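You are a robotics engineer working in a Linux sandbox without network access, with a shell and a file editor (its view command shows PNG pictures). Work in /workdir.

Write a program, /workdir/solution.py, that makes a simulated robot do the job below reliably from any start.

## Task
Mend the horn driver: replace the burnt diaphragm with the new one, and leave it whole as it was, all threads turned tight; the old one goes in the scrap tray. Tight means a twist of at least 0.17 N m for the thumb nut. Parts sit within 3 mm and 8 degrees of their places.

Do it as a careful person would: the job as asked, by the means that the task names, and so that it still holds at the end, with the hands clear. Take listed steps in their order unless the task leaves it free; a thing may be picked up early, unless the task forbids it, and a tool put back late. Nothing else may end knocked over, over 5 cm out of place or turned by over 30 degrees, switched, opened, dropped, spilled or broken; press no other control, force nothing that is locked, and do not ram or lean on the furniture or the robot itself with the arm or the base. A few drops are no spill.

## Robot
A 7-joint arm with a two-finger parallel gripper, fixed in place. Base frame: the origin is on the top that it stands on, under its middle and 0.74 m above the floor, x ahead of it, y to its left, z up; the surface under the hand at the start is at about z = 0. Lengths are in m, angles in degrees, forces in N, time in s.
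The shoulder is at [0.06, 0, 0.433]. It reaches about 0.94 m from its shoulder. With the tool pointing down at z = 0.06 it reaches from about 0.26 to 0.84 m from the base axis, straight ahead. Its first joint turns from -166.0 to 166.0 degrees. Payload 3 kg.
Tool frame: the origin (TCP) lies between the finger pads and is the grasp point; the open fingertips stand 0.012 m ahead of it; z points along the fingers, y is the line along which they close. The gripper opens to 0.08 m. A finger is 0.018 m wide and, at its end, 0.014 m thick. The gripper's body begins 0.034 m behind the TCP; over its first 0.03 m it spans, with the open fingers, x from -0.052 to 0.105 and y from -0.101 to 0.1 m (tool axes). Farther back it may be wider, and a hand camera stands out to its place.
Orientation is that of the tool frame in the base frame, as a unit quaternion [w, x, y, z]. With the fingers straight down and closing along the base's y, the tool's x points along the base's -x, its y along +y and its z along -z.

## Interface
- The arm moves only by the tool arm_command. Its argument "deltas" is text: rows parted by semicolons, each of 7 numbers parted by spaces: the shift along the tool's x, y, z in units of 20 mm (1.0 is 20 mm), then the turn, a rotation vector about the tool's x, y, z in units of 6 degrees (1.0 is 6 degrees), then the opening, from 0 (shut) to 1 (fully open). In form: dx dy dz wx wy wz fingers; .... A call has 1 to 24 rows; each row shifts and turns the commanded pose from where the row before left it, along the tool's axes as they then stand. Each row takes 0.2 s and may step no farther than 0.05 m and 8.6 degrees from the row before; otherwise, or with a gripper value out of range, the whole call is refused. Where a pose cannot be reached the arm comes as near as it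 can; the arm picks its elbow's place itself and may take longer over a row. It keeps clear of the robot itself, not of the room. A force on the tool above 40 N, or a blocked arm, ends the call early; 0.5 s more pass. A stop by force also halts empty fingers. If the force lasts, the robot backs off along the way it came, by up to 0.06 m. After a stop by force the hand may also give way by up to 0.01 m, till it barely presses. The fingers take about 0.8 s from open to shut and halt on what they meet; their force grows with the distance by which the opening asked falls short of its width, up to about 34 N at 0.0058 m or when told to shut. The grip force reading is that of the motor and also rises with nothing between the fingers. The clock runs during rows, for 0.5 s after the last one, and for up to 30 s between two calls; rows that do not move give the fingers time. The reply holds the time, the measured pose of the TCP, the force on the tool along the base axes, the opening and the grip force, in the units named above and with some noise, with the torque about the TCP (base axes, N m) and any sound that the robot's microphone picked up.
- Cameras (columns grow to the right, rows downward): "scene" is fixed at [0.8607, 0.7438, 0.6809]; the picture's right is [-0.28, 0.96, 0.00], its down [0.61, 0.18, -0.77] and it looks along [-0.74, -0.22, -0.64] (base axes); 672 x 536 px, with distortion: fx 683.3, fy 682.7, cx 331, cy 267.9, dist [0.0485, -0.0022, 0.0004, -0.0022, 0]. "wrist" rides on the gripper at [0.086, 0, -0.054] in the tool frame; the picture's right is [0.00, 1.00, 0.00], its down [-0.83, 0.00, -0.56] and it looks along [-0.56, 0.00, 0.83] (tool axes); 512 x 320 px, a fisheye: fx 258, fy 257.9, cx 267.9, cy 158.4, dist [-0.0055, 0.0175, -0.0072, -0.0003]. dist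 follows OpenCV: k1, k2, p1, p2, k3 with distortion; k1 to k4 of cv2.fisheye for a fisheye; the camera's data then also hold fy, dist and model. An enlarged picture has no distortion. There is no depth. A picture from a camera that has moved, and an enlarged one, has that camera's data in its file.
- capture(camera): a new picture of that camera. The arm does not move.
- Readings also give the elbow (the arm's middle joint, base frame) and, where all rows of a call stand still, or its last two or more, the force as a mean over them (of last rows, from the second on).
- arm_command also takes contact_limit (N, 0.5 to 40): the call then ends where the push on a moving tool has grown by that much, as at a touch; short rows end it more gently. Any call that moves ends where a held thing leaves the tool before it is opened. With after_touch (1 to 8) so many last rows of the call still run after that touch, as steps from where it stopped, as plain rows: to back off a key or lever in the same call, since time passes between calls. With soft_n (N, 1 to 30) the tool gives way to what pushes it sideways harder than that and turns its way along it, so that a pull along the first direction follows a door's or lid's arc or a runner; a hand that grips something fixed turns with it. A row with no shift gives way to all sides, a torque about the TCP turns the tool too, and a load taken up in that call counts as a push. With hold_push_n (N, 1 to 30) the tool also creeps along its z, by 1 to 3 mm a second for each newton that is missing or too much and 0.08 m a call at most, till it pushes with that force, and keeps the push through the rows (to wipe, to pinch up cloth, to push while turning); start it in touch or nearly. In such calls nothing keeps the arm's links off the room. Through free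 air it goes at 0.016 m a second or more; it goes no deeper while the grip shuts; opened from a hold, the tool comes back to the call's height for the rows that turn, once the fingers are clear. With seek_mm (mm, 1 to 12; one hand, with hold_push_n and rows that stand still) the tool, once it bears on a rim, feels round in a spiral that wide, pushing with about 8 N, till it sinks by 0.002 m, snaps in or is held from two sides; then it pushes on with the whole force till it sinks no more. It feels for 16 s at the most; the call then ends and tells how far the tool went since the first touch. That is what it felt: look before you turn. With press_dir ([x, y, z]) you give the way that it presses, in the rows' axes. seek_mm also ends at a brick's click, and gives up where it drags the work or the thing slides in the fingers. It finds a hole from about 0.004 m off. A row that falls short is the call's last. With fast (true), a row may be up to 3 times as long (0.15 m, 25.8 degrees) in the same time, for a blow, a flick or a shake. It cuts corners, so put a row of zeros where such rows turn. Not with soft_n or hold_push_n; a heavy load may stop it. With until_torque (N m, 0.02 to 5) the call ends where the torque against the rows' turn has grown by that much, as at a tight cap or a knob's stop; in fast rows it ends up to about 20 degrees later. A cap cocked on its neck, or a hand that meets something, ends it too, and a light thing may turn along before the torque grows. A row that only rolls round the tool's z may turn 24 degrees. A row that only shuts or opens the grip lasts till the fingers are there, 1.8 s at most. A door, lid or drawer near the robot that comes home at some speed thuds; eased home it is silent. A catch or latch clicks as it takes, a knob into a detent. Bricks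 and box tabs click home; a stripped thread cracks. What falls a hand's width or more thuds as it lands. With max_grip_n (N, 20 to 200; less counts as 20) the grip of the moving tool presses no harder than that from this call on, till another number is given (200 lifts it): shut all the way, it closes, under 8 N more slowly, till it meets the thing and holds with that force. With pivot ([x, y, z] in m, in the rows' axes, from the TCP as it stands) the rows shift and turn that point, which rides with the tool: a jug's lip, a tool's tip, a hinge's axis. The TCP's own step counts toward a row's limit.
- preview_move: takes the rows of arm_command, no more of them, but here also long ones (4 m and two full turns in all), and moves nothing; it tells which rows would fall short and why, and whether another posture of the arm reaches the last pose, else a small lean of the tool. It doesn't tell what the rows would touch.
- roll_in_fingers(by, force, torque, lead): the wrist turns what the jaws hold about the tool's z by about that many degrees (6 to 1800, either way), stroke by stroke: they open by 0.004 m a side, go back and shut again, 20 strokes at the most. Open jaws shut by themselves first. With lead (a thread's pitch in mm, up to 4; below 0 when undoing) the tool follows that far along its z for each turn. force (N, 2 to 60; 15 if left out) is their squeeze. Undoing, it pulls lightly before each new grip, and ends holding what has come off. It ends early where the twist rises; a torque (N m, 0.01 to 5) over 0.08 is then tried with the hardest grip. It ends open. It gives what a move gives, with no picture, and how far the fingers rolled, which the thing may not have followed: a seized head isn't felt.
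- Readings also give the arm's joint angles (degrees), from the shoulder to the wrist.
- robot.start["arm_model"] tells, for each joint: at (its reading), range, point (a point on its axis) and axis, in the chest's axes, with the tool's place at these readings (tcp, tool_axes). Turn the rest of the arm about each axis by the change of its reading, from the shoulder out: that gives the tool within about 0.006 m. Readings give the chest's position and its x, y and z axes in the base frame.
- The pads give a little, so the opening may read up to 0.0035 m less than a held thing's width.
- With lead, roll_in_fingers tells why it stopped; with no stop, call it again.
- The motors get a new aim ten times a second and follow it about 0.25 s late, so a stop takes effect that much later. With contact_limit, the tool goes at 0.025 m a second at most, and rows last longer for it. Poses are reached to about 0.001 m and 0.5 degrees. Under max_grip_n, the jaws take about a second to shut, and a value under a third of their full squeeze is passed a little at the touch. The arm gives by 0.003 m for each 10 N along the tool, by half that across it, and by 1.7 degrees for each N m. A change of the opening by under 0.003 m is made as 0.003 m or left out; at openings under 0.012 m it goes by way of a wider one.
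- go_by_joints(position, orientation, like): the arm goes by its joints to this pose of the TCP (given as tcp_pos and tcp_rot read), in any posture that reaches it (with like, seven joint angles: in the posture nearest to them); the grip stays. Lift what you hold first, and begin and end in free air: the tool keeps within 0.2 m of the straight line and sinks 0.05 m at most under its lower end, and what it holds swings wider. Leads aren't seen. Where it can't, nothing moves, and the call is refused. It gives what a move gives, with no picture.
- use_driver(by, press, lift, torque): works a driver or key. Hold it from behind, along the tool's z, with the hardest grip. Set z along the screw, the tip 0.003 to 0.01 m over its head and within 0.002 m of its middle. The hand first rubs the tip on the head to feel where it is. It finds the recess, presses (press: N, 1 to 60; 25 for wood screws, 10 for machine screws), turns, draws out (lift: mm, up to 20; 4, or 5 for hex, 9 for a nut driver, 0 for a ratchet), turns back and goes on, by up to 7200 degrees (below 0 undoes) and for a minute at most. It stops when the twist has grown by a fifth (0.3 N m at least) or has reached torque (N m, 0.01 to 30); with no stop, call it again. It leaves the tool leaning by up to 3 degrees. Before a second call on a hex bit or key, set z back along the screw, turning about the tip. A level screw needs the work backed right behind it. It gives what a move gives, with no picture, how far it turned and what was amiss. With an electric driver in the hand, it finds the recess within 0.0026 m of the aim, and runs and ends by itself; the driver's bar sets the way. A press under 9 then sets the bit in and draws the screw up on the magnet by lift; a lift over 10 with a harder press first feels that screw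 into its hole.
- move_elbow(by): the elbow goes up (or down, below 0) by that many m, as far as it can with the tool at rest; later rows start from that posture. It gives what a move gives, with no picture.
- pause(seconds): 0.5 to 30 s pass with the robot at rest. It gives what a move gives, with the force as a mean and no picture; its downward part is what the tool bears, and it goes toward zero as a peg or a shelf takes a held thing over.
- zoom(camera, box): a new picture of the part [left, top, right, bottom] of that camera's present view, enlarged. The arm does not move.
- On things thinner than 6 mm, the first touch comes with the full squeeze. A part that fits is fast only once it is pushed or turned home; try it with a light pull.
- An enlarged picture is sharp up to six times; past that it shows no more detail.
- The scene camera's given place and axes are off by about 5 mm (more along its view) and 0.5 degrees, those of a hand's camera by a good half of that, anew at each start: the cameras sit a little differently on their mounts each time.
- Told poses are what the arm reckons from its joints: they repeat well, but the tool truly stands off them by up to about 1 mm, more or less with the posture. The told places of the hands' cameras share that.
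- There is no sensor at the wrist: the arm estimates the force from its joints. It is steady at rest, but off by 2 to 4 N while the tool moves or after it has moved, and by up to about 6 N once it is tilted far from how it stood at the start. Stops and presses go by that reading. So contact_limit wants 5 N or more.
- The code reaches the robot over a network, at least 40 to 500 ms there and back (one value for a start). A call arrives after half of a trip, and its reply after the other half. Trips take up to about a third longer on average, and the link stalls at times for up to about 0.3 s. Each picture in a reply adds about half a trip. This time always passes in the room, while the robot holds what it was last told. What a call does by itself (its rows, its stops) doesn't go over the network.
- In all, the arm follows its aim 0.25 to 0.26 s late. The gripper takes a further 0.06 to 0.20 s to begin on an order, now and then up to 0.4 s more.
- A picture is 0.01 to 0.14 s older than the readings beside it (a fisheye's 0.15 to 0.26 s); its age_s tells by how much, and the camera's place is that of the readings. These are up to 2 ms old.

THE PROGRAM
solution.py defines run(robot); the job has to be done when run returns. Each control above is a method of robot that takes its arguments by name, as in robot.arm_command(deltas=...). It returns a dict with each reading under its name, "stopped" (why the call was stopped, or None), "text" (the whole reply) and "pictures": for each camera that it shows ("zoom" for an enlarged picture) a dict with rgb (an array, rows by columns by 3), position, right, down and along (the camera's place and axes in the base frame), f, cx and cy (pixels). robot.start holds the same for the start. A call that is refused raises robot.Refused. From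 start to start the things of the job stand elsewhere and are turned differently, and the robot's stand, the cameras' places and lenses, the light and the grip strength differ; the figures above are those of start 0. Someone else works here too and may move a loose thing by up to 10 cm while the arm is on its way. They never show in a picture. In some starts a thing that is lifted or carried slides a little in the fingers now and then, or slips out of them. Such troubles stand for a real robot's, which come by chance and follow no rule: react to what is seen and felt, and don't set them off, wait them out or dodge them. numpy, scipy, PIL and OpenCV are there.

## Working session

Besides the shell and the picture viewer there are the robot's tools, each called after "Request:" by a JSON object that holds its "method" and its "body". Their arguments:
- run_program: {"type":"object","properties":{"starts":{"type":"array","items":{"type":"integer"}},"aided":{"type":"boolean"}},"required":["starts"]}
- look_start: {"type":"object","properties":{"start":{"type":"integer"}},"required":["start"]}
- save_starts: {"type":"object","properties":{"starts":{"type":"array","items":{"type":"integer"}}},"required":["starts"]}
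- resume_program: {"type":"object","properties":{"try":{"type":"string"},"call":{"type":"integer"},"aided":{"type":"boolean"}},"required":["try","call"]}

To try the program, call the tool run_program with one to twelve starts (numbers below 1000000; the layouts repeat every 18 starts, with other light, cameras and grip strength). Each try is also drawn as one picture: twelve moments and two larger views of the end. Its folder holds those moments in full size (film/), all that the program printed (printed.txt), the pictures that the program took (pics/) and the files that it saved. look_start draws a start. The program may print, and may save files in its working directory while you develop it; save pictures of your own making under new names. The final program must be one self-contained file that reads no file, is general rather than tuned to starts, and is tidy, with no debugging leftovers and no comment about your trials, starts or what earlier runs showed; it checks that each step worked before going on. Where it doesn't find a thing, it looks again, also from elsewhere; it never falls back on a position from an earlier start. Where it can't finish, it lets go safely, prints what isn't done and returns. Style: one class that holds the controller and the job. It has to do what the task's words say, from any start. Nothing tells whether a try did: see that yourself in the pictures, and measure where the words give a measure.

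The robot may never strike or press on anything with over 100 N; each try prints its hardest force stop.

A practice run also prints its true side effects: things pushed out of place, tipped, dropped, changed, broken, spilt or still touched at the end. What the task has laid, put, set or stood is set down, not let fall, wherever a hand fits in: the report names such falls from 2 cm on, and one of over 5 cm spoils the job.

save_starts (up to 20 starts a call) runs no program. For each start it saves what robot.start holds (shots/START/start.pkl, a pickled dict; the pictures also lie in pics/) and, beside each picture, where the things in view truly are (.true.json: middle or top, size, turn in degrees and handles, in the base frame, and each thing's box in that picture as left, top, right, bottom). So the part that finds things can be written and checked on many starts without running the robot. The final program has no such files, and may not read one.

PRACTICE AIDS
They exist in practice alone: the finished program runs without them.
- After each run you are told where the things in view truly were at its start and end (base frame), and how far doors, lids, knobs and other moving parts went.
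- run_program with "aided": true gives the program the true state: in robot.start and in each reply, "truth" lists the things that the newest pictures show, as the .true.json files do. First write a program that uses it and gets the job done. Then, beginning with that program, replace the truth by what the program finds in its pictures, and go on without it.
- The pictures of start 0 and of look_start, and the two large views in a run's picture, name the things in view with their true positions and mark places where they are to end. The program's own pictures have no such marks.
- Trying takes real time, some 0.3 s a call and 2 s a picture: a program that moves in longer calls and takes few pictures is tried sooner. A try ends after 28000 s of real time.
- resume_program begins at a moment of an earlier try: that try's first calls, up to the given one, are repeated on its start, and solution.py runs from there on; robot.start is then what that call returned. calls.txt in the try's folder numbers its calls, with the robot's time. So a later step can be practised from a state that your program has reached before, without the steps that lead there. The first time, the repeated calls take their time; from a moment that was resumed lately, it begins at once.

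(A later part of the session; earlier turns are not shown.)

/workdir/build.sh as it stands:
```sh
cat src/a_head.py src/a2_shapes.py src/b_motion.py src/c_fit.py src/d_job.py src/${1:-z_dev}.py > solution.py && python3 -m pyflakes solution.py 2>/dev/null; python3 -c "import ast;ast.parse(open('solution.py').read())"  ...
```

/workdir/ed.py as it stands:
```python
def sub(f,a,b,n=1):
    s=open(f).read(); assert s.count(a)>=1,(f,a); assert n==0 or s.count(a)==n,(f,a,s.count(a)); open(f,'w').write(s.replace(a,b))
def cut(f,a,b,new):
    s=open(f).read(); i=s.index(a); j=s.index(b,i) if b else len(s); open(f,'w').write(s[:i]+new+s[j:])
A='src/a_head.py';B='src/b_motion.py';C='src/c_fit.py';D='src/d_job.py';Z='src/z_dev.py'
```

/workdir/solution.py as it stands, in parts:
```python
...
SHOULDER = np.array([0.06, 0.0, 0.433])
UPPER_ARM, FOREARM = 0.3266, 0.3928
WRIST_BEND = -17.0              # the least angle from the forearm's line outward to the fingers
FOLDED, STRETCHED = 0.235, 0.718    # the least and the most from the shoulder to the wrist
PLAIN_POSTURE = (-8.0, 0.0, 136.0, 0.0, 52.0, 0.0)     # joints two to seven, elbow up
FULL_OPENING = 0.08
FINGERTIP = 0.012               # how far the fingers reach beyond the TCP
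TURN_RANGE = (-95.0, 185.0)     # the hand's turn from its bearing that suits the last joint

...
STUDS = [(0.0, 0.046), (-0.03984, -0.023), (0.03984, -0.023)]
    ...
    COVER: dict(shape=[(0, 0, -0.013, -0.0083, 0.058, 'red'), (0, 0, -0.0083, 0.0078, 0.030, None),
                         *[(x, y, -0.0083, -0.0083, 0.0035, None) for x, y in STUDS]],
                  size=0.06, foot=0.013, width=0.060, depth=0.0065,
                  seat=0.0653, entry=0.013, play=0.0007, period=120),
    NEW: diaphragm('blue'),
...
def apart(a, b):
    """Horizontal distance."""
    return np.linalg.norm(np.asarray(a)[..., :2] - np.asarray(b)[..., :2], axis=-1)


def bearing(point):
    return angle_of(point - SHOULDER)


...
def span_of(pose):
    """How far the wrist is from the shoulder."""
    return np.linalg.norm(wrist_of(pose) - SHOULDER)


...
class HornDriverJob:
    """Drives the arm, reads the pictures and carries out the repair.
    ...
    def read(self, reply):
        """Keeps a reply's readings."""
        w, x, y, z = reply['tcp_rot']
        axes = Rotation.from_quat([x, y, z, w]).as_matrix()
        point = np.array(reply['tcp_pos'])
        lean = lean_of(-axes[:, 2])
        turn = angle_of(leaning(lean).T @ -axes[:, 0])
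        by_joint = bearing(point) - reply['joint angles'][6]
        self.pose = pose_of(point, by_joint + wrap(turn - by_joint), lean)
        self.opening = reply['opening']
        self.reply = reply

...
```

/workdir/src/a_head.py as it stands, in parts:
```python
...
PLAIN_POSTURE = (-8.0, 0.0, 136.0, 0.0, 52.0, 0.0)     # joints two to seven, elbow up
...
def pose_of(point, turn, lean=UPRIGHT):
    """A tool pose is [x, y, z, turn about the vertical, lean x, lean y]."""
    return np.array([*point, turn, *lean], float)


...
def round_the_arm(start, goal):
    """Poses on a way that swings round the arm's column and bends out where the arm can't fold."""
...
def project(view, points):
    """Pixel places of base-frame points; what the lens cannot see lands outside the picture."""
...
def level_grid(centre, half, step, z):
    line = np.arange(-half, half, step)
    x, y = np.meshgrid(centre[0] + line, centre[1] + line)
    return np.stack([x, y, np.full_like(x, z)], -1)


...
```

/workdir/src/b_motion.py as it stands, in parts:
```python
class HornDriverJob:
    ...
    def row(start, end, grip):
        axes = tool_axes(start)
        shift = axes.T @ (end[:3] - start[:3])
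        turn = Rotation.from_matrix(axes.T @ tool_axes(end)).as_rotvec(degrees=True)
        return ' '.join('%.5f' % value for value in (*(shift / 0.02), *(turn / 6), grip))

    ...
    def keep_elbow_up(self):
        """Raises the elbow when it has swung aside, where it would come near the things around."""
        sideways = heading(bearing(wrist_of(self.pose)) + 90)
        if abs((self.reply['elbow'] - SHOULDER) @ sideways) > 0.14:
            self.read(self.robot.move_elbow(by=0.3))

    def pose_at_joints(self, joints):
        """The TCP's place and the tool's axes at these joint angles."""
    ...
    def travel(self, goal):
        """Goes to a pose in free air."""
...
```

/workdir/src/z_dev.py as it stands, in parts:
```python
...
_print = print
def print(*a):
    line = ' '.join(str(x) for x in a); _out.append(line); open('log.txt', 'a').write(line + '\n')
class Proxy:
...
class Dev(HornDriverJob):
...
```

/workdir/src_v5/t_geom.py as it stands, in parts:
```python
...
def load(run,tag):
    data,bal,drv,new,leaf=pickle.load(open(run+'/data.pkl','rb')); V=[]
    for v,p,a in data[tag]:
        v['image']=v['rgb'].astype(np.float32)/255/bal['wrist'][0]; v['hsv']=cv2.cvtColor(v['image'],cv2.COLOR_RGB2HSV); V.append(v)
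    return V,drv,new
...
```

```bash
cd /workdir && python3 - <<'EOF'
from ed import *
sub(A,'''                         *[(x, y, -0.0083, -0.0083, 0.0035, None) for x, y in STUDS]],
                  size=0.06, foot=0.013, width=0.060, depth=0.0065,
                  seat=0.0653''','''                       *[(x, y, -0.0083, -0.0083, 0.0035, None) for x, y in STUDS]],
                size=0.06, foot=0.013, width=0.060, depth=0.0065,
                seat=0.0653''')
sub(A,'''WRIST_BEND = -17.0              # the least''','''WRIST_BEND = -17.0                  # the least''')
sub(A,'''PLAIN_POSTURE = (-8.0, 0.0, 136.0, 0.0, 52.0, 0.0)     # joints''','''PLAIN_POSTURE = (-8, 0, 136, 0, 52, 0)  # joints''')
sub(A,'''FINGERTIP = 0.012               # how''','''FINGERTIP = 0.012                   # how''')
sub(A,'''TURN_RANGE = (-95.0, 185.0)     # the''','''TURN_RANGE = (-95.0, 185.0)         # the''')
EOF
sh build.sh z_final && cp solution.py sol_final1.py && rm -rf src_v6 && cp -r src src_v6 && python3 -c "import solution" && md5sum solution.py
```

```text
1469 solution.py
dcaf19f0dd88d853f28609d98d23ee94  solution.py
```

Request:
{"method": "run_program", "body": {"starts": [108,109,110,111,112,113,114,115,116,117,118,119]}}

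```text
start 108: the program ran to its end; ended at 1212 s after 534 calls; force stops 0; side effects: none; picture: runs/042_start108/film.png
truly, at the start (base frame, m): new diaphragm middle [0.026, 0.519, 0.017], turned -152.0 degrees; driver cover middle [0.155, 0.552, 0.063], turned 45.0 degrees; thumb nut middle [0.123, 0.584, 0.073], turned 45.0 degrees; thumb nut middle [0.144, 0.507, 0.073], turned 45.0 degrees; thumb nut middle [0.2, 0.563, 0.073], turned 45.0 degrees; scrap top [0.354, 0.778, 0.004], turned 41.0 degrees; cork rest middle [0.032, 0.47, 0.009], turned 44.0 degrees; driver leaflet middle [0.013, 0.764, 0.133], turned 50.0 degrees; driver magnet middle [0.156, 0.552, 0.033], turned 45.0 degrees
truly, at the end (base frame, m): driver cover middle [0.155, 0.552, 0.063], turned 44.0 degrees; thumb nut middle [0.124, 0.584, 0.072], turned -151.0 degrees; thumb nut middle [0.144, 0.507, 0.072], turned -66.0 degrees; thumb nut middle [0.201, 0.563, 0.072], turned -64.0 degrees; burnt diaphragm middle [0.342, 0.775, 0.011], turned -54.0 degrees; scrap top [0.348, 0.778, 0.004], turned 41.0 degrees; driver magnet middle [0.156, 0.552, 0.033], turned 45.0 degrees; cork rest middle [0.031, 0.47, 0.009], turned 44.0 degrees; driver leaflet middle [0.013, 0.764, 0.133], turned 50.0 degrees; scrap tray middle [0.348, 0.778, 0.014], turned 41.0 degrees
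Setback: the new diaphragm sits askew in the fingers.
The driver is mended.

start 109: the program ran to its end; ended at 506 s after 3641 calls; force stops 0; side effects: none; picture: runs/042_start109/film.png
truly, at the start (base frame, m): new diaphragm middle [0.228, 0.715, 0.007], turned -153.0 degrees; driver cover middle [0.281, 0.6, 0.063], turned -90.0 degrees; thumb nut middle [0.326, 0.6, 0.073], turned -90.0 degrees; thumb nut middle [0.257, 0.64, 0.073], turned -90.0 degrees; thumb nut middle [0.257, 0.56, 0.073], turned -90.0 degrees; scrap top [0.3, 0.3, 0.004], turned -94.0 degrees
truly, at the end (base frame, m): new diaphragm middle [0.228, 0.715, 0.007], turned -153.0 degrees; driver cover middle [0.281, 0.6, 0.063], turned -90.0 degrees; thumb nut middle [0.326, 0.6, 0.073], turned -90.0 degrees; thumb nut middle [0.257, 0.64, 0.073], turned -90.0 degrees; thumb nut middle [0.257, 0.56, 0.073], turned -90.0 degrees; scrap top [0.3, 0.3, 0.004], turned -94.0 degrees
Setback: the driver is not to be seen.
Setback: the driver is not to be seen.
Setback: the driver is not to be seen.
Setback: the driver is not to be seen.
Setback: the driver is not to be seen.
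Setback: the driver is not to be seen.
Setback: the driver is not to be seen.
Setback: the driver is not to be seen.
Setback: the driver is not to be seen.
Setback: the driver is not to be seen.
Stopped, as a step failed again and again. Not done: find the driver, take off the first nut, take off the second nut, take off the third nut, take off the cover, put the burnt diaphragm in the scrap tray, fit the new diaphragm, fit the cover, screw on the first nut, screw on the second nut, screw on the third nut, check the first nut, check the second nut, check the third nut

start 110: the program ran to its end; ended at 1307 s after 523 calls; force stops 0; side effects: none; picture: runs/042_start110/film.png
truly, at the start (base frame, m): new diaphragm middle [0.044, -0.591, 0.007], turned 165.0 degrees; driver cover middle [0.17, -0.5, 0.063], turned 90.0 degrees; thumb nut middle [0.124, -0.5, 0.073], turned 90.0 degrees; thumb nut middle [0.193, -0.54, 0.073], turned 90.0 degrees; thumb nut middle [0.193, -0.46, 0.073], turned 90.0 degrees; scrap top [0.15, -0.2, 0.004], turned 86.0 degrees; scrap tray middle [0.15, -0.2, 0.014], turned 86.0 degrees; driver magnet middle [0.17, -0.5, 0.033], turned 90.0 degrees
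truly, at the end (base frame, m): driver cover middle [0.169, -0.501, 0.063], turned 88.0 degrees; thumb nut middle [0.123, -0.499, 0.072], turned -16.0 degrees; thumb nut middle [0.191, -0.541, 0.072], turned 4.0 degrees; thumb nut middle [0.194, -0.461, 0.072], turned 4.0 degrees; burnt diaphragm middle [0.157, -0.198, 0.011], turned 64.0 degrees; scrap top [0.15, -0.2, 0.004], turned 86.0 degrees; driver magnet middle [0.169, -0.5, 0.033], turned 88.0 degrees; cork rest middle [0.18, -0.73, 0.009], turned 98.0 degrees; driver leaflet middle [-0.161, -0.474, 0.133], turned 90.0 degrees; scrap tray middle [0.15, -0.2, 0.014], turned 86.0 degrees
The driver is mended.

start 111: the program ran to its end; ended at 1181 s after 560 calls; force stops 0; side effects: none; picture: runs/042_start111/film.png
truly, at the start (base frame, m): new diaphragm middle [0.067, -0.777, 0.011], turned 39.0 degrees; driver cover middle [0.12, -0.5, 0.063], turned 90.0 degrees; thumb nut middle [0.074, -0.5, 0.073], turned 90.0 degrees; thumb nut middle [0.143, -0.54, 0.073], turned 90.0 degrees; thumb nut middle [0.143, -0.46, 0.073], turned 90.0 degrees; scrap top [0.1, -0.2, 0.004], turned 86.0 degrees; driver leaflet middle [-0.176, -0.483, 0.133], turned 97.0 degrees; scrap tray middle [0.1, -0.2, 0.014], turned 86.0 degrees; driver magnet middle [0.12, -0.5, 0.033], turned 90.0 degrees
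truly, at the end (base frame, m): driver cover middle [0.119, -0.499, 0.063], turned 90.0 degrees; thumb nut middle [0.073, -0.498, 0.072], turned -87.0 degrees; thumb nut middle [0.142, -0.539, 0.072], turned 0.0 degrees; thumb nut middle [0.143, -0.459, 0.072], turned 90.0 degrees; burnt diaphragm middle [0.098, -0.211, 0.011], turned 167.0 degrees; scrap top [0.1, -0.2, 0.004], turned 86.0 degrees; driver magnet middle [0.119, -0.499, 0.033], turned 89.0 degrees; cork rest middle [0.054, -0.713, 0.009], turned 78.0 degrees; driver leaflet middle [-0.176, -0.483, 0.133], turned 97.0 degrees; scrap tray middle [0.1, -0.2, 0.014], turned 86.0 degrees
Setback: the new diaphragm sits askew in the fingers.
The driver is mended.

start 112: the program ran to its end; ended at 1233 s after 514 calls; force stops 0; side effects: none; picture: runs/042_start112/film.png
truly, at the start (base frame, m): new diaphragm middle [0.32, -0.637, 0.007], turned -81.0 degrees; driver cover middle [0.22, -0.4, 0.063], turned 90.0 degrees; thumb nut middle [0.174, -0.4, 0.073], turned 90.0 degrees; thumb nut middle [0.243, -0.44, 0.073], turned 90.0 degrees; thumb nut middle [0.243, -0.36, 0.073], turned 90.0 degrees; scrap top [0.2, -0.1, 0.004], turned 86.0 degrees; driver magnet middle [0.22, -0.4, 0.033], turned 90.0 degrees; cork rest middle [0.286, -0.562, 0.009], turned 72.0 degrees
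truly, at the end (base frame, m): driver cover middle [0.218, -0.397, 0.063], turned 90.0 degrees; thumb nut middle [0.173, -0.398, 0.072], turned -12.0 degrees; thumb nut middle [0.242, -0.438, 0.072], turned 13.0 degrees; thumb nut middle [0.242, -0.359, 0.072], turned -1.0 degrees; burnt diaphragm middle [0.207, -0.096, 0.011], turned -129.0 degrees; scrap top [0.203, -0.096, 0.004], turned 86.0 degrees; driver magnet middle [0.219, -0.398, 0.033], turned 90.0 degrees; cork rest middle [0.286, -0.562, 0.009], turned 72.0 degrees; driver leaflet middle [-0.088, -0.45, 0.133], turned 95.0 degrees; scrap tray middle [0.203, -0.096, 0.014], turned 86.0 degrees
The driver is mended.

start 113: the program ran to its end; ended at 1436 s after 574 calls; force stops 0; side effects: none; picture: runs/042_start113/film.png
truly, at the start (base frame, m): new diaphragm middle [0.421, 0.581, 0.007], turned -163.0 degrees; driver cover middle [0.28, 0.6, 0.063], turned -90.0 degrees; thumb nut middle [0.326, 0.6, 0.073], turned -90.0 degrees; thumb nut middle [0.257, 0.64, 0.073], turned -90.0 degrees; thumb nut middle [0.257, 0.56, 0.073], turned -90.0 degrees; scrap top [0.3, 0.3, 0.004], turned -94.0 degrees
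truly, at the end (base frame, m): 
Setback: the burnt diaphragm slipped out of the fingers.
Setback: the new diaphragm is no longer where it was.
The driver is mended.

start 114: the program ran to its end; ended at 1424 s after 580 calls; force stops 0; side effects: none; picture: runs/042_start114/film.png
truly, at the start (base frame, m): new diaphragm middle [0.794, 0.262, 0.007], turned -69.0 degrees; driver cover middle [0.65, 0.17, 0.063], turned -180.0 degrees; thumb nut middle [0.65, 0.124, 0.073], turned -180.0 degrees; thumb nut middle [0.69, 0.193, 0.073], turned -180.0 degrees; thumb nut middle [0.61, 0.193, 0.073], turned -180.0 degrees; scrap top [0.35, 0.15, 0.004], turned 176.0 degrees; driver leaflet middle [0.699, -0.073, 0.133], turned 172.0 degrees; scrap tray middle [0.35, 0.15, 0.014], turned 176.0 degrees
truly, at the end (base frame, m): driver cover middle [0.651, 0.166, 0.063], turned 177.0 degrees; thumb nut middle [0.648, 0.122, 0.072], turned 69.0 degrees; thumb nut middle [0.692, 0.188, 0.072], turned 21.0 degrees; thumb nut middle [0.612, 0.193, 0.072], turned 83.0 degrees; burnt diaphragm middle [0.348, 0.15, 0.011], turned -152.0 degrees; scrap top [0.35, 0.15, 0.004], turned 176.0 degrees; driver magnet middle [0.65, 0.168, 0.033], turned 177.0 degrees; driver leaflet middle [0.699, -0.073, 0.133], turned 172.0 degrees; cork rest middle [0.877, 0.27, 0.009], turned -141.0 degrees; scrap tray middle [0.35, 0.15, 0.014], turned 176.0 degrees
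Setback: the new diaphragm sits askew in the fingers.
Setback: the third nut is no longer where it was.
Setback: the third nut sits askew in the fingers.
The driver is mended.

start 115: the program ran to its end; ended at 1197 s after 542 calls; force stops 0; side effects: none; picture: runs/042_start115/film.png
truly, at the start (base frame, m): new diaphragm middle [0.24, 0.752, 0.007], turned -69.0 degrees; driver cover middle [0.281, 0.5, 0.063], turned -90.0 degrees; thumb nut middle [0.326, 0.5, 0.073], turned -90.0 degrees; thumb nut middle [0.257, 0.54, 0.073], turned -90.0 degrees; thumb nut middle [0.257, 0.46, 0.073], turned -90.0 degrees; scrap top [0.3, 0.2, 0.004], turned -94.0 degrees; driver magnet middle [0.28, 0.5, 0.033], turned -90.0 degrees; driver leaflet middle [0.555, 0.511, 0.133], turned -106.0 degrees; cork rest middle [0.208, 0.669, 0.009], turned -49.0 degrees; scrap tray middle [0.3, 0.2, 0.014], turned -94.0 degrees
truly, at the end (base frame, m): driver cover middle [0.281, 0.498, 0.063], turned -92.0 degrees; thumb nut middle [0.326, 0.498, 0.072], turned 179.0 degrees; thumb nut middle [0.257, 0.539, 0.072], turned -97.0 degrees; thumb nut middle [0.257, 0.459, 0.072], turned 180.0 degrees; burnt diaphragm middle [0.295, 0.2, 0.011], turned -119.0 degrees; scrap top [0.3, 0.2, 0.004], turned -94.0 degrees; driver magnet middle [0.28, 0.499, 0.033], turned -90.0 degrees; driver leaflet middle [0.555, 0.511, 0.133], turned -106.0 degrees; cork rest middle [0.208, 0.669, 0.009], turned -49.0 degrees; scrap tray middle [0.3, 0.2, 0.014], turned -94.0 degrees
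Setback: the new diaphragm sits askew in the fingers.
The driver is mended.

start 116: the program ran to its end; ended at 1225 s after 522 calls; force stops 0; side effects: none; picture: runs/042_start116/film.png
truly, at the start (base frame, m): new diaphragm middle [0.552, 0.465, 0.007], turned 39.0 degrees; driver cover middle [0.41, 0.509, 0.063], turned -135.0 degrees; thumb nut middle [0.443, 0.477, 0.073], turned -135.0 degrees; thumb nut middle [0.422, 0.554, 0.073], turned -135.0 degrees; thumb nut middle [0.366, 0.497, 0.073], turned -135.0 degrees; scrap top [0.212, 0.283, 0.004], turned -139.0 degrees; scrap tray middle [0.212, 0.283, 0.014], turned -139.0 degrees; driver magnet middle [0.41, 0.509, 0.033], turned -135.0 degrees
truly, at the end (base frame, m): driver cover middle [0.412, 0.508, 0.063], turned -135.0 degrees; thumb nut middle [0.443, 0.475, 0.072], turned 125.0 degrees; thumb nut middle [0.423, 0.552, 0.072], turned 119.0 degrees; thumb nut middle [0.367, 0.496, 0.072], turned 138.0 degrees; burnt diaphragm middle [0.213, 0.283, 0.011], turned -173.0 degrees; scrap top [0.212, 0.283, 0.004], turned -139.0 degrees; driver magnet middle [0.411, 0.508, 0.033], turned -135.0 degrees; driver leaflet middle [0.657, 0.331, 0.133], turned -141.0 degrees; cork rest middle [0.566, 0.679, 0.009], turned -127.0 degrees; scrap tray middle [0.212, 0.283, 0.014], turned -139.0 degrees
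Setback: the new diaphragm sits askew in the fingers.
The driver is mended.

start 117: the program crashed; ended at 424 s after 214 calls; force stops 0; side effects: none; picture: runs/042_start117/film.png
truly, at the start (base frame, m): new diaphragm middle [0.396, 0.216, 0.013], turned -78.0 degrees; driver cover middle [0.509, 0.269, 0.063], turned 45.0 degrees; thumb nut middle [0.477, 0.301, 0.073], turned 45.0 degrees; thumb nut middle [0.497, 0.224, 0.073], turned 45.0 degrees; thumb nut middle [0.554, 0.28, 0.073], turned 45.0 degrees; scrap top [0.707, 0.495, 0.004], turned 41.0 degrees; driver magnet middle [0.509, 0.269, 0.033], turned 45.0 degrees; cork rest middle [0.328, 0.201, 0.009], turned 51.0 degrees
truly, at the end (base frame, m): new diaphragm middle [0.396, 0.216, 0.013], turned -78.0 degrees; driver cover middle [0.649, 0.062, 0.011], turned 35.0 degrees; thumb nut middle [0.646, 0.184, 0.016], turned -115.0 degrees; thumb nut middle [0.67, 0.268, 0.016], turned -110.0 degrees; thumb nut middle [0.515, 0.108, 0.016], turned -163.0 degrees; burnt diaphragm middle [0.701, 0.486, 0.011], turned 34.0 degrees; scrap top [0.706, 0.49, 0.004], turned 41.0 degrees; scrap tray middle [0.706, 0.49, 0.014], turned 41.0 degrees; driver magnet middle [0.509, 0.268, 0.033], turned 45.0 degrees; driver leaflet middle [0.294, 0.481, 0.133], turned 41.0 degrees
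Traceback (most recent call last):
  File "solution.py", line 1469, in run
    HornDriverJob(robot).run()
    ~~~~~~~~~~~~~~~~~~~~~~~~^^
  File "solution.py", line 1460, in run
    self.attempt(*steps[0][1:])
    ~~~~~~~~~~~~^^^^^^^^^^^^^^^
  File "solution.py", line 1437, in attempt
    return step(*arguments)
  File "solution.py", line 1379, in put_on
    self.seat(name)
    ~~~~~~~~~^^^^^^
  File "solution.py", line 1252, in seat
    self.pick(name)
    ~~~~~~~~~^^^^^^
  File "solution.py", line 1105, in pick
    self.locate(name)
    ~~~~~~~~~~~^^^^^^
  File "solution.py", line 954, in locate
    for near in self.sightings(name, last):
                ~~~~~~~~~~~~~~^^^^^^^^^^^^
  File "solution.py", line 886, in sightings
    outlooks = [None] + [at_height(last, 0.0)] * (last is not None) + [
                         ~~~~~~~~~^^^^^^^^^^^
  File "solution.py", line 118, in at_height
    return np.array([point[0], point[1], z])
                     ~~~~~^^^
TypeError: 'NoneType' object is not subscriptable

start 118: the program ran to its end; ended at 1305 s after 526 calls; force stops 0; side effects: none; picture: runs/042_start118/film.png
truly, at the start (base frame, m): new diaphragm middle [0.789, 0.062, 0.013], turned 176.0 degrees; driver cover middle [0.55, 0.119, 0.063], turned 180.0 degrees; thumb nut middle [0.55, 0.074, 0.073], turned 180.0 degrees; thumb nut middle [0.59, 0.143, 0.073], turned 180.0 degrees; thumb nut middle [0.51, 0.143, 0.073], turned 180.0 degrees; scrap top [0.25, 0.1, 0.004], turned 176.0 degrees; driver magnet middle [0.55, 0.12, 0.033], turned 180.0 degrees; driver leaflet middle [0.434, -0.144, 0.133], turned -170.0 degrees; scrap tray middle [0.25, 0.1, 0.014], turned 176.0 degrees; cork rest middle [0.745, 0.023, 0.009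], turned -157.0 degrees
truly, at the end (base frame, m): driver cover middle [0.55, 0.119, 0.063], turned 180.0 degrees; thumb nut middle [0.55, 0.073, 0.072], turned 93.0 degrees; thumb nut middle [0.59, 0.142, 0.072], turned -166.0 degrees; thumb nut middle [0.51, 0.142, 0.072], turned 98.0 degrees; burnt diaphragm middle [0.248, 0.096, 0.011], turned 140.0 degrees; scrap top [0.25, 0.1, 0.004], turned 176.0 degrees; driver magnet middle [0.55, 0.119, 0.033], turned 180.0 degrees; driver leaflet middle [0.434, -0.144, 0.133], turned -170.0 degrees; cork rest middle [0.745, 0.023, 0.009], turned -157.0 degrees; scrap tray middle [0.25, 0.1, 0.014], turned 176.0 degrees
Setback: the new diaphragm sits askew in the fingers.
The driver is mended.

start 119: the program ran to its end; ended at 1051 s after 514 calls; force stops 0; side effects: none; picture: runs/042_start119/film.png
truly, at the start (base frame, m): new diaphragm middle [0.175, 0.749, 0.007], turned -156.0 degrees; driver cover middle [0.281, 0.5, 0.063], turned -90.0 degrees; thumb nut middle [0.326, 0.5, 0.073], turned -90.0 degrees; thumb nut middle [0.257, 0.54, 0.073], turned -90.0 degrees; thumb nut middle [0.257, 0.46, 0.073], turned -90.0 degrees; scrap top [0.3, 0.2, 0.004], turned -94.0 degrees; driver magnet middle [0.28, 0.5, 0.033], turned -90.0 degrees
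truly, at the end (base frame, m): driver cover middle [0.281, 0.499, 0.063], turned -91.0 degrees; thumb nut middle [0.326, 0.498, 0.072], turned -178.0 degrees; thumb nut middle [0.258, 0.538, 0.072], turned -172.0 degrees; thumb nut middle [0.257, 0.459, 0.072], turned 177.0 degrees; burnt diaphragm middle [0.298, 0.199, 0.011], turned -110.0 degrees; scrap top [0.3, 0.2, 0.004], turned -94.0 degrees; driver magnet middle [0.28, 0.498, 0.033], turned -91.0 degrees; driver leaflet middle [0.555, 0.517, 0.133], turned -99.0 degrees; cork rest middle [0.27, 0.73, 0.009], turned -82.0 degrees; scrap tray middle [0.3, 0.2, 0.014], turned -94.0 degrees
The driver is mended.
```

View /workdir/runs/042_start109/film.png

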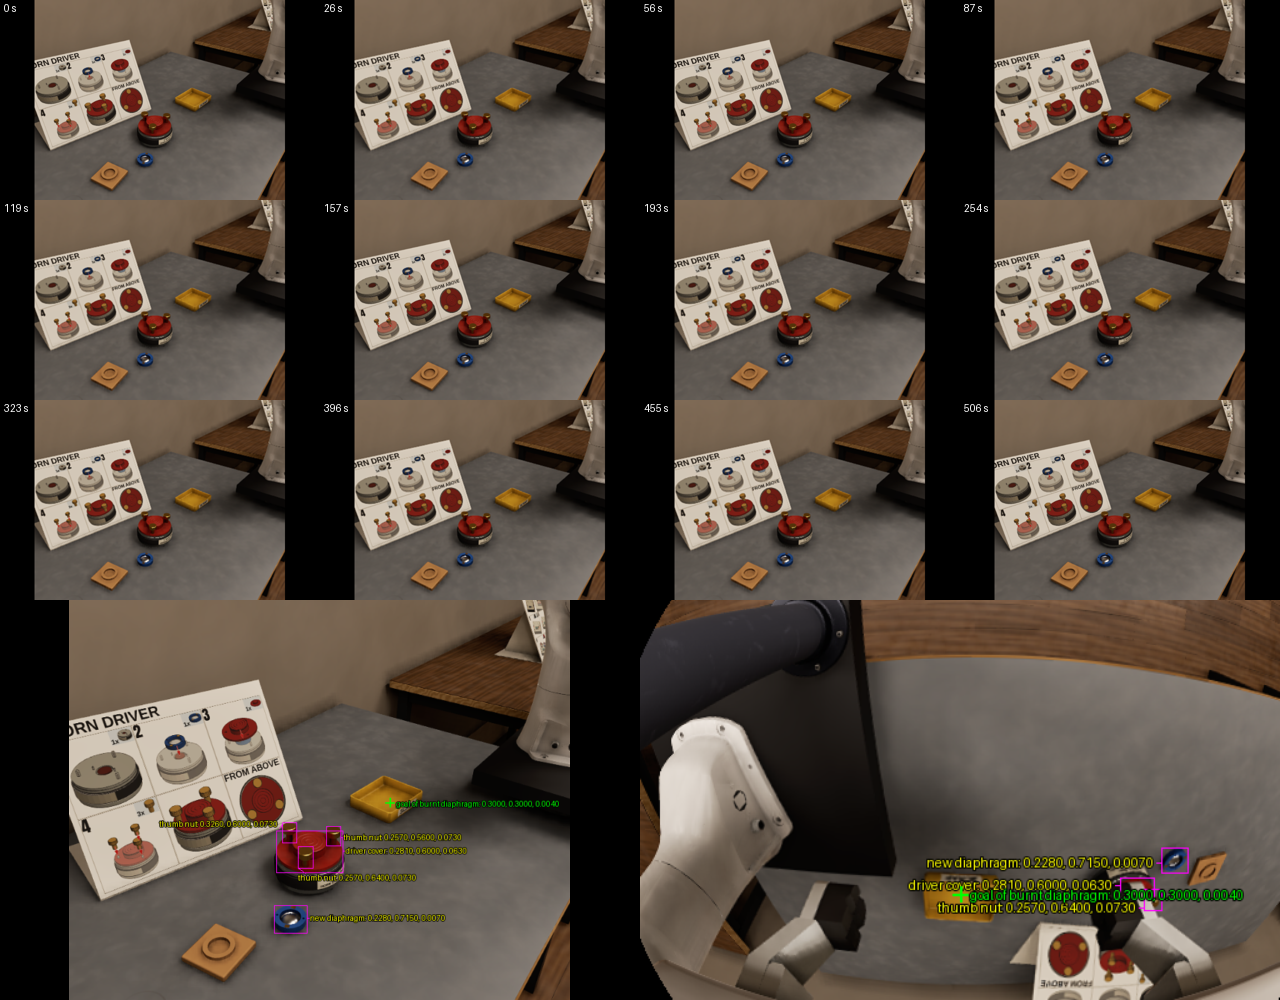

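View /workdir/runs/042_start113/film.png

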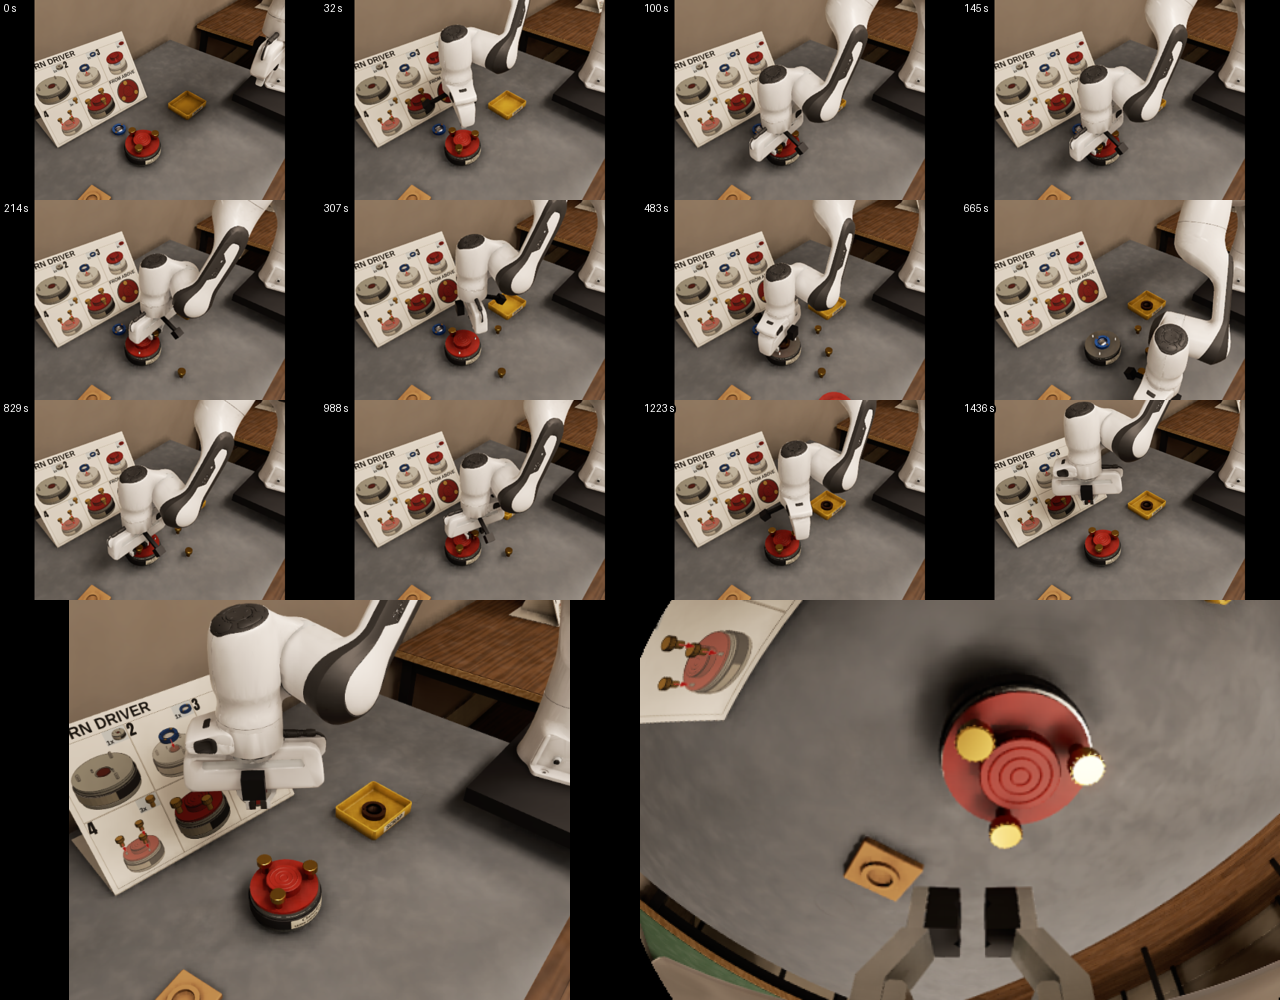

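```bash
cd /workdir; head -12 runs/042_start109/calls.txt; awk '{print $4}' runs/042_start109/calls.txt | sort | uniq -c; ls runs/042_start109/pics | head
```

```text
1 1.0 s arm_command
2 1.1 s preview_move
3 1.3 s preview_move
4 1.4 s preview_move
5 1.5 s preview_move
6 1.6 s preview_move
7 1.8 s preview_move
8 1.9 s preview_move
9 2.0 s preview_move
10 2.1 s preview_move
11 2.2 s preview_move
12 2.4 s preview_move
     31 arm_command
     10 capture
   3600 preview_move
000_scene.json
000_scene.png
000_wrist.json
000_wrist.png
043_scene.json
043_scene.png
1160_scene.json
1160_scene.png
1529_scene.json
1529_scene.png
```

Request:
{"method": "save_starts", "body": {"starts": [109,113,117]}}

```text
shots/109: start.pkl, pics/000_scene.true.json, pics/000_wrist.true.json
shots/113: start.pkl, pics/000_scene.true.json, pics/000_wrist.true.json
shots/117: start.pkl, pics/000_scene.true.json, pics/000_wrist.true.json
```

```bash
cd /workdir && python3 - <<'EOF'
import pickle,glob,numpy as np
exec(open('solution.py').read())
for f in sorted(glob.glob('shots/*/start.pkl'),key=lambda f:int(f.split('/')[1])):
    s=pickle.load(open(f,'rb')); j=HornDriverJob.__new__(HornDriverJob); j.read(s)
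    print(f.split('/')[1], np.round(j.pose,2), 'r %.2f az %.0f span %.2f'%(apart(j.pose,SHOULDER),bearing(j.pose[:3]),span_of(j.pose)), s['joint angles'])
EOF
for r in runs/04[1]_start* runs/039_start*; do echo $r $(head -1 $r/joints.txt | cut -c1-110); done
```

```text
0 [ 0.02  0.5   0.26  0.    0.11 -0.  ] r 0.50 az 94 span 0.41 [111.8, 8.1, -17.0, 137.4, 4.2, 34.9, 91.5]
1 [ 0.37  0.42  0.36  0.    0.   -0.  ] r 0.52 az 54 span 0.45 [53.6, -0.5, 0.2, 129.6, 0.0, 51.0, 53.8]
2 [ 0.42 -0.25  0.28 -0.    0.   -0.  ] r 0.44 az -35 span 0.36 [-34.6, -3.4, -0.1, 148.1, 0.0, 35.3, -34.6]
3 [ 0.42 -0.29  0.32  0.    0.11 -0.  ] r 0.46 az -39 span 0.39 [-38.1, -4.9, -0.4, 142.8, 0.0, 42.2, -38.5]
4 [ 0.24 -0.43  0.33  0.    0.   -0.  ] r 0.47 az -67 span 0.39 [-67.1, -5.1, 0.0, 141.3, 0.0, 43.8, -67.1]
5 [ 0.13  0.37  0.33  0.    0.   -0.  ] r 0.38 az 80 span 0.31 [78.4, -20.2, 1.4, 156.9, 0.7, 43.3, 79.2]
6 [ 0.48  0.25  0.36 -0.    0.   -0.11] r 0.49 az 31 span 0.42 [28.5, -4.8, 2.7, 135.2, 0.3, 49.5, 31.0]
7 [-0.02  0.5   0.31  0.    0.   -0.  ] r 0.51 az 100 span 0.43 [103.3, 2.9, -3.7, 134.8, 0.3, 42.3, 99.4]
8 [ 0.45  0.33  0.33  0.   -0.11  0.11] r 0.51 az 40 span 0.44 [38.6, 1.4, 1.0, 132.5, 0.0, 46.3, 39.6]
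9 [ 0.25  0.48  0.3  -0.11 -0.11  0.  ] r 0.52 az 69 span 0.44 [68.0, 6.3, 0.7, 132.5, -0.2, 41.2, 68.9]
10 [ 0.48  0.02  0.29  0.11 -0.11  0.11] r 0.43 az 3 span 0.34 [0.4, -6.6, 2.2, 150.8, 0.4, 35.9, 2.2]
11 [ 0.39  0.38  0.36 -0.    0.   -0.  ] r 0.50 az 49 span 0.43 [47.7, -3.2, 1.5, 133.8, 0.1, 49.5, 49.1]
12 [ 0.03  0.55  0.29  0.    0.   -0.  ] r 0.55 az 93 span 0.47 [113.2, 13.0, -20.7, 126.0, 6.8, 42.0, 87.9]
13 [ 0.5   0.13  0.31 -0.    0.   -0.  ] r 0.46 az 16 span 0.38 [13.8, -4.4, 2.3, 144.0, 0.3, 40.4, 15.9]
14 [ 0.21  0.4   0.31  0.11  0.   -0.  ] r 0.42 az 69 span 0.35 [68.4, -10.1, 1.0, 149.8, 0.3, 40.3, 69.1]
15 [ 0.32  0.36  0.29 -0.11  0.   -0.  ] r 0.45 az 55 span 0.36 [52.1, -3.2, 2.4, 146.6, 0.2, 36.7, 54.4]
16 [ 0.52  0.22  0.34 -0.   -0.11 -0.  ] r 0.50 az 25 span 0.43 [24.6, 0.0, 0.7, 133.7, -0.1, 46.3, 25.3]
17 [ 0.44 -0.2   0.36 -0.11  0.23 -0.  ] r 0.43 az -27 span 0.37 [11.8, -18.9, -38.8, 145.3, -15.0, 50.8, -15.7]
18 [ 0.12  0.48  0.27  0.11  0.   -0.11] r 0.48 az 83 span 0.40 [81.5, 4.0, 1.6, 140.2, -0.3, 35.8, 83.2]
21 [ 0.13 -0.42  0.35  0.11 -0.11 -0.11] r 0.43 az -81 span 0.36 [-80.0, -13.8, -0.8, 147.6, -0.2, 46.1, -80.7]
27 [ 0.5   0.24  0.29 -0.11  0.   -0.  ] r 0.51 az 29 span 0.42 [26.3, 5.2, 2.3, 135.4, -0.4, 39.4, 29.0]
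28 [ 0.35 -0.22  0.28 -0.11  0.11 -0.  ] r 0.36 az -37 span 0.28 [-36.0, -15.9, -1.3, 162.4, -0.5, 33.6, -36.8]
30 [ 0.31  0.4   0.3  -0.11 -0.   -0.11] r 0.47 az 58 span 0.39 [57.0, -2.0, 1.2, 142.7, 0.0, 39.2, 58.2]
31 [ 0.46 -0.17  0.36  0.    0.   -0.  ] r 0.43 az -23 span 0.36 [8.9, -16.8, -31.7, 146.4, -11.6, 48.6, -13.9]
36 [ 0.1   0.47  0.26 -0.11  0.11 -0.  ] r 0.47 az 85 span 0.39 [86.0, 4.2, -0.6, 142.2, 0.1, 33.4, 85.4]
49 [ 0.24  0.42  0.27  0.11 -0.11 -0.  ] r 0.46 az 66 span 0.37 [66.2, 0.5, 0.1, 145.2, -0.1, 34.4, 66.2]
109 [-0.09  0.32  0.33 -0.    0.    0.23] r 0.36 az 114 span 0.29 [52.6, -51.5, 63.6, 156.6, 51.3, 64.4, 75.7]
113 [0.01 0.39 0.35 0.11 0.11 0.11] r 0.39 az 97 span 0.33 [61.6, -25.0, 36.0, 153.3, 19.4, 48.9, 81.9]
117 [ 0.47  0.05  0.31  0.    0.   -0.  ] r 0.41 az 7 span 0.34 [5.1, -12.4, 2.3, 152.0, 0.8, 40.5, 6.8]
runs/041_start54 2 arm_command [37.2, 0.9, 0.2, 132.5, 0.0, 46.6, 37.4] [0.4659, 0.311, 0.337] [0.1299, 0.0531, 0.7481] [-0.1,
runs/041_start55 2 arm_command [43.2, -1.8, 0.7, 136.9, 0.0, 44.7, 43.9] [0.4135, 0.3399, 0.3304] [0.1119, 0.0508, 0.7509] [-0.
runs/041_start57 2 arm_command [-46.5, -9.5, -0.8, 145.9, -0.1, 43.5, -47.3] [0.3595, -0.3244, 0.33] [0.0788, -0.0219, 0.7579]
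runs/041_start59 2 arm_command [45.4, -16.2, 2.1, 148.4, 0.8, 47.7, 46.9] [0.3432, 0.3089, 0.3553] [0.0519, -0.004, 0.759] [-0.
runs/041_start60 2 arm_command [49.8, -2.8, 1.9, 134.2, 0.1, 48.6, 51.7] [0.3684, 0.3906, 0.3536] [0.1009, 0.0529, 0.7531] [-0.
runs/041_start61 2 arm_command [75.5, -15.1, 1.8, 146.7, 0.6, 48.4, 76.9] [0.154, 0.4165, 0.3594] [0.0569, -0.002, 0.76] [-0.2,
runs/041_start65 2 arm_command [47.9, -14.1, 1.5, 144.7, 0.4, 49.5, 49.1] [0.3434, 0.3312, 0.3652] [0.0601, 0.004, 0.76] [0.0,
runs/041_start66 2 arm_command [105.1, 5.6, -13.7, 127.8, 1.8, 46.8, 90.2] [0.0461, 0.5363, 0.3302] [0.05, 0.1118, 0.7399] [-0.
runs/041_start67 2 arm_command [52.6, -8.3, 3.6, 144.7, 0.8, 43.7, 55.6] [0.3101, 0.3725, 0.3299] [0.0779, 0.0311, 0.758] [0.2,
runs/041_start68 2 arm_command [8.0, -10.1, 1.2, 146.5, 0.3, 43.5, 8.8] [0.4933, 0.0693, 0.3305] [0.086, 0.0049, 0.759] [0.7, -
runs/041_start69 2 arm_command [13.8, -13.3, -23.0, 148.8, -7.5, 43.8, -3.2] [0.4803, -0.065, 0.3301] [0.069, -0.031, 0.7581] [
runs/039_start10 2 arm_command [0.4, -12.3, 2.2, 148.9, 0.6, 43.4, 2.0] [0.4843, 0.0189, 0.3297] [0.073, 0.003, 0.7589] [1.4, 0
runs/039_start16 2 arm_command [24.6, 0.0, 0.7, 133.7, -0.1, 46.3, 25.3] [0.5165, 0.2154, 0.3361] [0.1351, 0.035, 0.7492] [0.0,
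runs/039_start17 2 arm_command [11.8, -18.9, -38.8, 145.3, -15.0, 50.7, -15.7] [0.4433, -0.1971, 0.3639] [0.0299, -0.059, 0.753
runs/039_start38 2 arm_command [-123.4, -9.6, -1.2, 146.1, -0.3, 43.4, -124.4] [-0.1906, -0.3631, 0.3295] [0.0432, -0.023, 0.75
runs/039_start4 2 arm_command [-67.1, -5.3, 0.0, 141.2, 0.0, 44.1, -67.2] [0.2418, -0.4307, 0.3302] [0.0811, -0.049, 0.7549] [
runs/039_start44 2 arm_command [36.3, -10.1, 3.8, 142.6, 0.9, 47.4, 39.3] [0.4066, 0.2917, 0.353] [0.0779, 0.02, 0.7589] [0.0,
runs/039_start47 2 arm_command [39.3, 0.9, 0.2, 132.2, 0.0, 46.8, 39.5] [0.4555, 0.3255, 0.3383] [0.1279, 0.056, 0.748] [0.0, -
runs/039_start48 2 arm_command [107.9, 6.2, -16.7, 127.1, 2.5, 47.0, 89.6] [0.0472, 0.54, 0.3299] [0.0481, 0.1151, 0.7389] [-0.
```

View /workdir/runs/042_start109/pics/000_wrist.png

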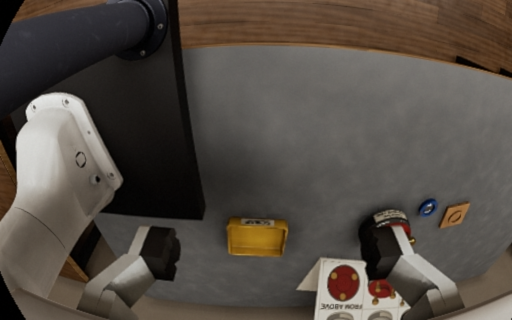

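```bash
cd /workdir && python3 - <<'EOF'
s=open('src/z_dev.py').read().split('def run(robot):')[0]
s+='''
def run(robot):
    job = Dev(Proxy(robot))
    def pv(pose):
        way = [job.aim, *round_the_arm(job.aim, pose)[:-1:4], pose]
        rows = ';'.join(job.row(a, b, job.grip) for a, b in zip(way, way[1:]))
        _print(len(way)-1, robot.preview_move(deltas=rows)['text'][:500])
    goal = pose_of([0.28,0.6,0.33], 70)
    _print(robot.start['joint angles'], robot.start['elbow'])
    pv(goal); pv(pose_of([0.28,0.6,0.33], 0)); pv(pose_of([-0.15,0.45,0.33], 0))
    job.keep_elbow_up(); _print(job.reply['joint angles'], job.reply['elbow'], job.reply['stopped'])
    pv(goal)
    job.travel(goal); _print(job.reply['joint angles'], job.reply['elbow'], job.reply['stopped'])
'''
open('src/z_exp.py','w').write(s)
EOF
sh build.sh z_exp
```

```text
1569 solution.py
```

Request:
{"method": "run_program", "body": {"starts": [109], "aided": true}}

```text
start 109: the program crashed; ended at 4 s after 7 calls; force stops 0; side effects: none; picture: runs/044_start109/film.png
truly, at the start (base frame, m): new diaphragm middle [0.228, 0.715, 0.007], turned -153.0 degrees; driver cover middle [0.281, 0.6, 0.063], turned -90.0 degrees; thumb nut middle [0.326, 0.6, 0.073], turned -90.0 degrees; thumb nut middle [0.257, 0.64, 0.073], turned -90.0 degrees; thumb nut middle [0.257, 0.56, 0.073], turned -90.0 degrees; scrap top [0.3, 0.3, 0.004], turned -94.0 degrees
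truly, at the end (base frame, m): new diaphragm middle [0.228, 0.715, 0.007], turned -153.0 degrees; driver cover middle [0.281, 0.6, 0.063], turned -90.0 degrees; thumb nut middle [0.326, 0.6, 0.073], turned -90.0 degrees; thumb nut middle [0.257, 0.64, 0.073], turned -90.0 degrees; thumb nut middle [0.257, 0.56, 0.073], turned -90.0 degrees; scrap top [0.3, 0.3, 0.004], turned -94.0 degrees
[52.6, -51.5, 63.6, 156.6, 51.3, 64.4, 75.7] [-0.135, -0.134, 0.6581]
5 would fall short: row 2, 3, 4, 5 (row 2: the arm would meet the robot's body; short by 0.055 m and 10.0 degrees; another posture of the arm reaches the last pose)
5 would fall short: row 2, 3, 4, 5 (row 2: the arm would meet the robot's body; short by 0.06 m and 0.0 degrees; another posture of the arm reaches the last pose)
2 every row is in reach
[52.6, -51.5, 63.6, 156.6, 51.3, 64.4, 75.7] [-0.135, -0.134, 0.6581] None
5 would fall short: row 2, 3, 4, 5 (row 2: the arm would meet the robot's body; short by 0.055 m and 10.0 degrees; another posture of the arm reaches the last pose)
Traceback (most recent call last):
  File "solution.py", line 1569, in run
    job.travel(goal); _print(job.reply['joint angles'], job.reply['elbow'], job.reply['stopped'])
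    ~~~~~~~~~~^^^^^^
  File "solution.py", line 587, in travel
    raise LookupError('the arm was stopped on its way: ' + stopped)
LookupError: the arm was stopped on its way: out of reach, approached as far as the arm can
```

```bash
cd /workdir && cat runs/044_start109/log.txt; cat runs/044_start109/joints.txt; python3 - <<'EOF'
import pickle,glob,numpy as np
exec(open('sol_final1.py').read())
from scipy.optimize import least_squares
np.set_printoptions(suppress=True,precision=3)
s=pickle.load(open('shots/109/start.pkl','rb')); p=s['pictures']['wrist']
v=dict(p,eye=np.array(p['position']),axes=np.array([p['right'],p['down'],p['along']]))
for uv in ((135,28),(75,150),(203,218)):
    g=level_grid(np.zeros(3),0.6,0.002,0.1); px=project(v,g); i=np.linalg.norm(px-uv,axis=-1).argmin(); print(uv,g.reshape(-1,3)[i])
print([k for k in s]); print(s['text'][:1500])
j=HornDriverJob.__new__(HornDriverJob); j.robot=type('R',(),{'start':s})
q0=np.array(s['joint angles'])
for way in (114,80,60):
    print(way)
    for q in np.linspace(q0,[way,*PLAIN_POSTURE],7): pt,R=j.pose_at_joints(q); print(q.round(),pt,R[:,2])
EOF
```

```text
   elbow None -> [52.6, -51.5, 63.6, 156.6, 51.3, 64.4, 75.7] None
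   ! 1 move_elbow row 1
   elbow [52.6, -51.5, 63.6, 156.6, 51.3, 64.4, 75.7] -> [52.6, -51.5, 63.6, 156.6, 51.3, 64.4, 75.7] None
   ! 2 move_elbow row 1
   ! 3 arm_command row 3 (row 3: the arm would meet the robot's body; short by 0.009 m and 1.0 degrees)
1 move_elbow [52.6, -51.5, 63.6, 156.6, 51.3, 64.4, 75.7] [-0.0859, 0.3247, 0.3317] [-0.135, -0.134, 0.6581] [-0.1, -0.2, 0.1]
2 move_elbow [52.6, -51.5, 63.6, 156.6, 51.3, 64.4, 75.7] [-0.0859, 0.3247, 0.3317] [-0.135, -0.134, 0.6581] [-0.1, 0.1, 0.0]
3 arm_command [23.6, -79.3, 74.3, 145.9, 71.4, 90.0, 44.4] [-0.0564, 0.386, 0.3312] [-0.2529, -0.05, 0.513] [0.9, -0.2, 1.6]
(135, 28) [-0.16   0.172  0.1  ]
(75, 150) [0.004 0.012 0.1  ]
(203, 218) [0.142 0.216 0.1  ]
['stopped', 'text', 'time_s', 'tcp_pos', 'tcp_rot', 'force', 'wrist_torque', 'opening', 'grip_force', 'joint angles', 'elbow', 'chest position', 'chest axes', 'pictures', 'arm_model']
time_s: 0.0
tcp_pos: [-0.0859, 0.3248, 0.3318]
tcp_rot: [-0.002, 0.0, 1.0, 0.0]
force: [0.0, 0.0, -0.1]
wrist_torque: [0.04, -0.08, -0.01]
opening: 0.0799
grip_force: 0.2
joint angles: [52.6, -51.5, 63.6, 156.6, 51.3, 64.4, 75.7]
elbow: [-0.135, -0.134, 0.6581]
chest position: [-0.0001, -0.0001, 0.433]
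chest axes: [[1.0, -0.0002, 0.0], [0.0002, 1.0, 0.0], [0.0, 0.0, 1.0]]
114
[ 53. -52.  64. 157.  51.  64.  76.] [-0.086  0.325  0.332] [-0.004 -0.    -1.   ]
[ 63. -44.  53. 153.  43.  62.  63.] [-0.118  0.332  0.374] [-0.063  0.021 -0.998]
[ 73. -37.  42. 150.  34.  60.  50.] [-0.135  0.343  0.405] [-0.108  0.027 -0.994]
[ 83. -30.  32. 146.  26.  58.  38.] [-0.141  0.36   0.422] [-0.129  0.021 -0.991]
[ 94. -22.  21. 143.  17.  56.  25.] [-0.142  0.383  0.422] [-0.121  0.009 -0.993]
[104. -15.  11. 139.   9.  54.  13.] [-0.14   0.409  0.406] [-0.079 -0.001 -0.997]
[114.  -8.   0. 136.   0.  52.   0.] [-0.135  0.438  0.379] [ 0. -0. -1.]
80
[ 53. -52.  64. 157.  51.  64.  76.] [-0.086  0.325  0.332] [-0.004 -0.    -1.   ]
[ 57. -44.  53. 153.  43.  62.  63.] [-0.084  0.348  0.374] [-0.061  0.027 -0.998]
[ 62. -37.  42. 150.  34.  60.  50.] [-0.063  0.374  0.405] [-0.1    0.047 -0.994]
[ 66. -30.  32. 146.  26.  58.  38.] [-0.028  0.403  0.422] [-0.118  0.058 -0.991]
[ 71. -22.  21. 143.  17.  56.  25.] [0.021 0.431 0.422] [-0.108  0.055 -0.993]
[ 75. -15.  11. 139.   9.  54.  13.] [0.079 0.455 0.406] [-0.07   0.037 -0.997]
[ 80.  -8.   0. 136.   0.  52.   0.] [0.143 0.472 0.379] [ 0. -0. -1.]
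60
[ 53. -52.  64. 157.  51.  64.  76.] [-0.086  0.325  0.332] [-0.004 -0.    -1.   ]
[ 54. -44.  53. 153.  43.  62.  63.] [-0.063  0.356  0.374] [-0.059  0.031 -0.998]
[ 55. -37.  42. 150.  34.  60.  50.] [-0.019  0.386  0.405] [-0.094  0.059 -0.994]
[ 56. -30.  32. 146.  26.  58.  38.] [0.044 0.412 0.422] [-0.106  0.077 -0.991]
[ 58. -22.  21. 143.  17.  56.  25.] [0.121 0.428 0.422] [-0.093  0.079 -0.993]
[ 59. -15.  11. 139.   9.  54.  13.] [0.208 0.431 0.406] [-0.056  0.055 -0.997]
[ 60.  -8.   0. 136.   0.  52.   0.] [0.3   0.415 0.379] [-0. -0. -1.]
```

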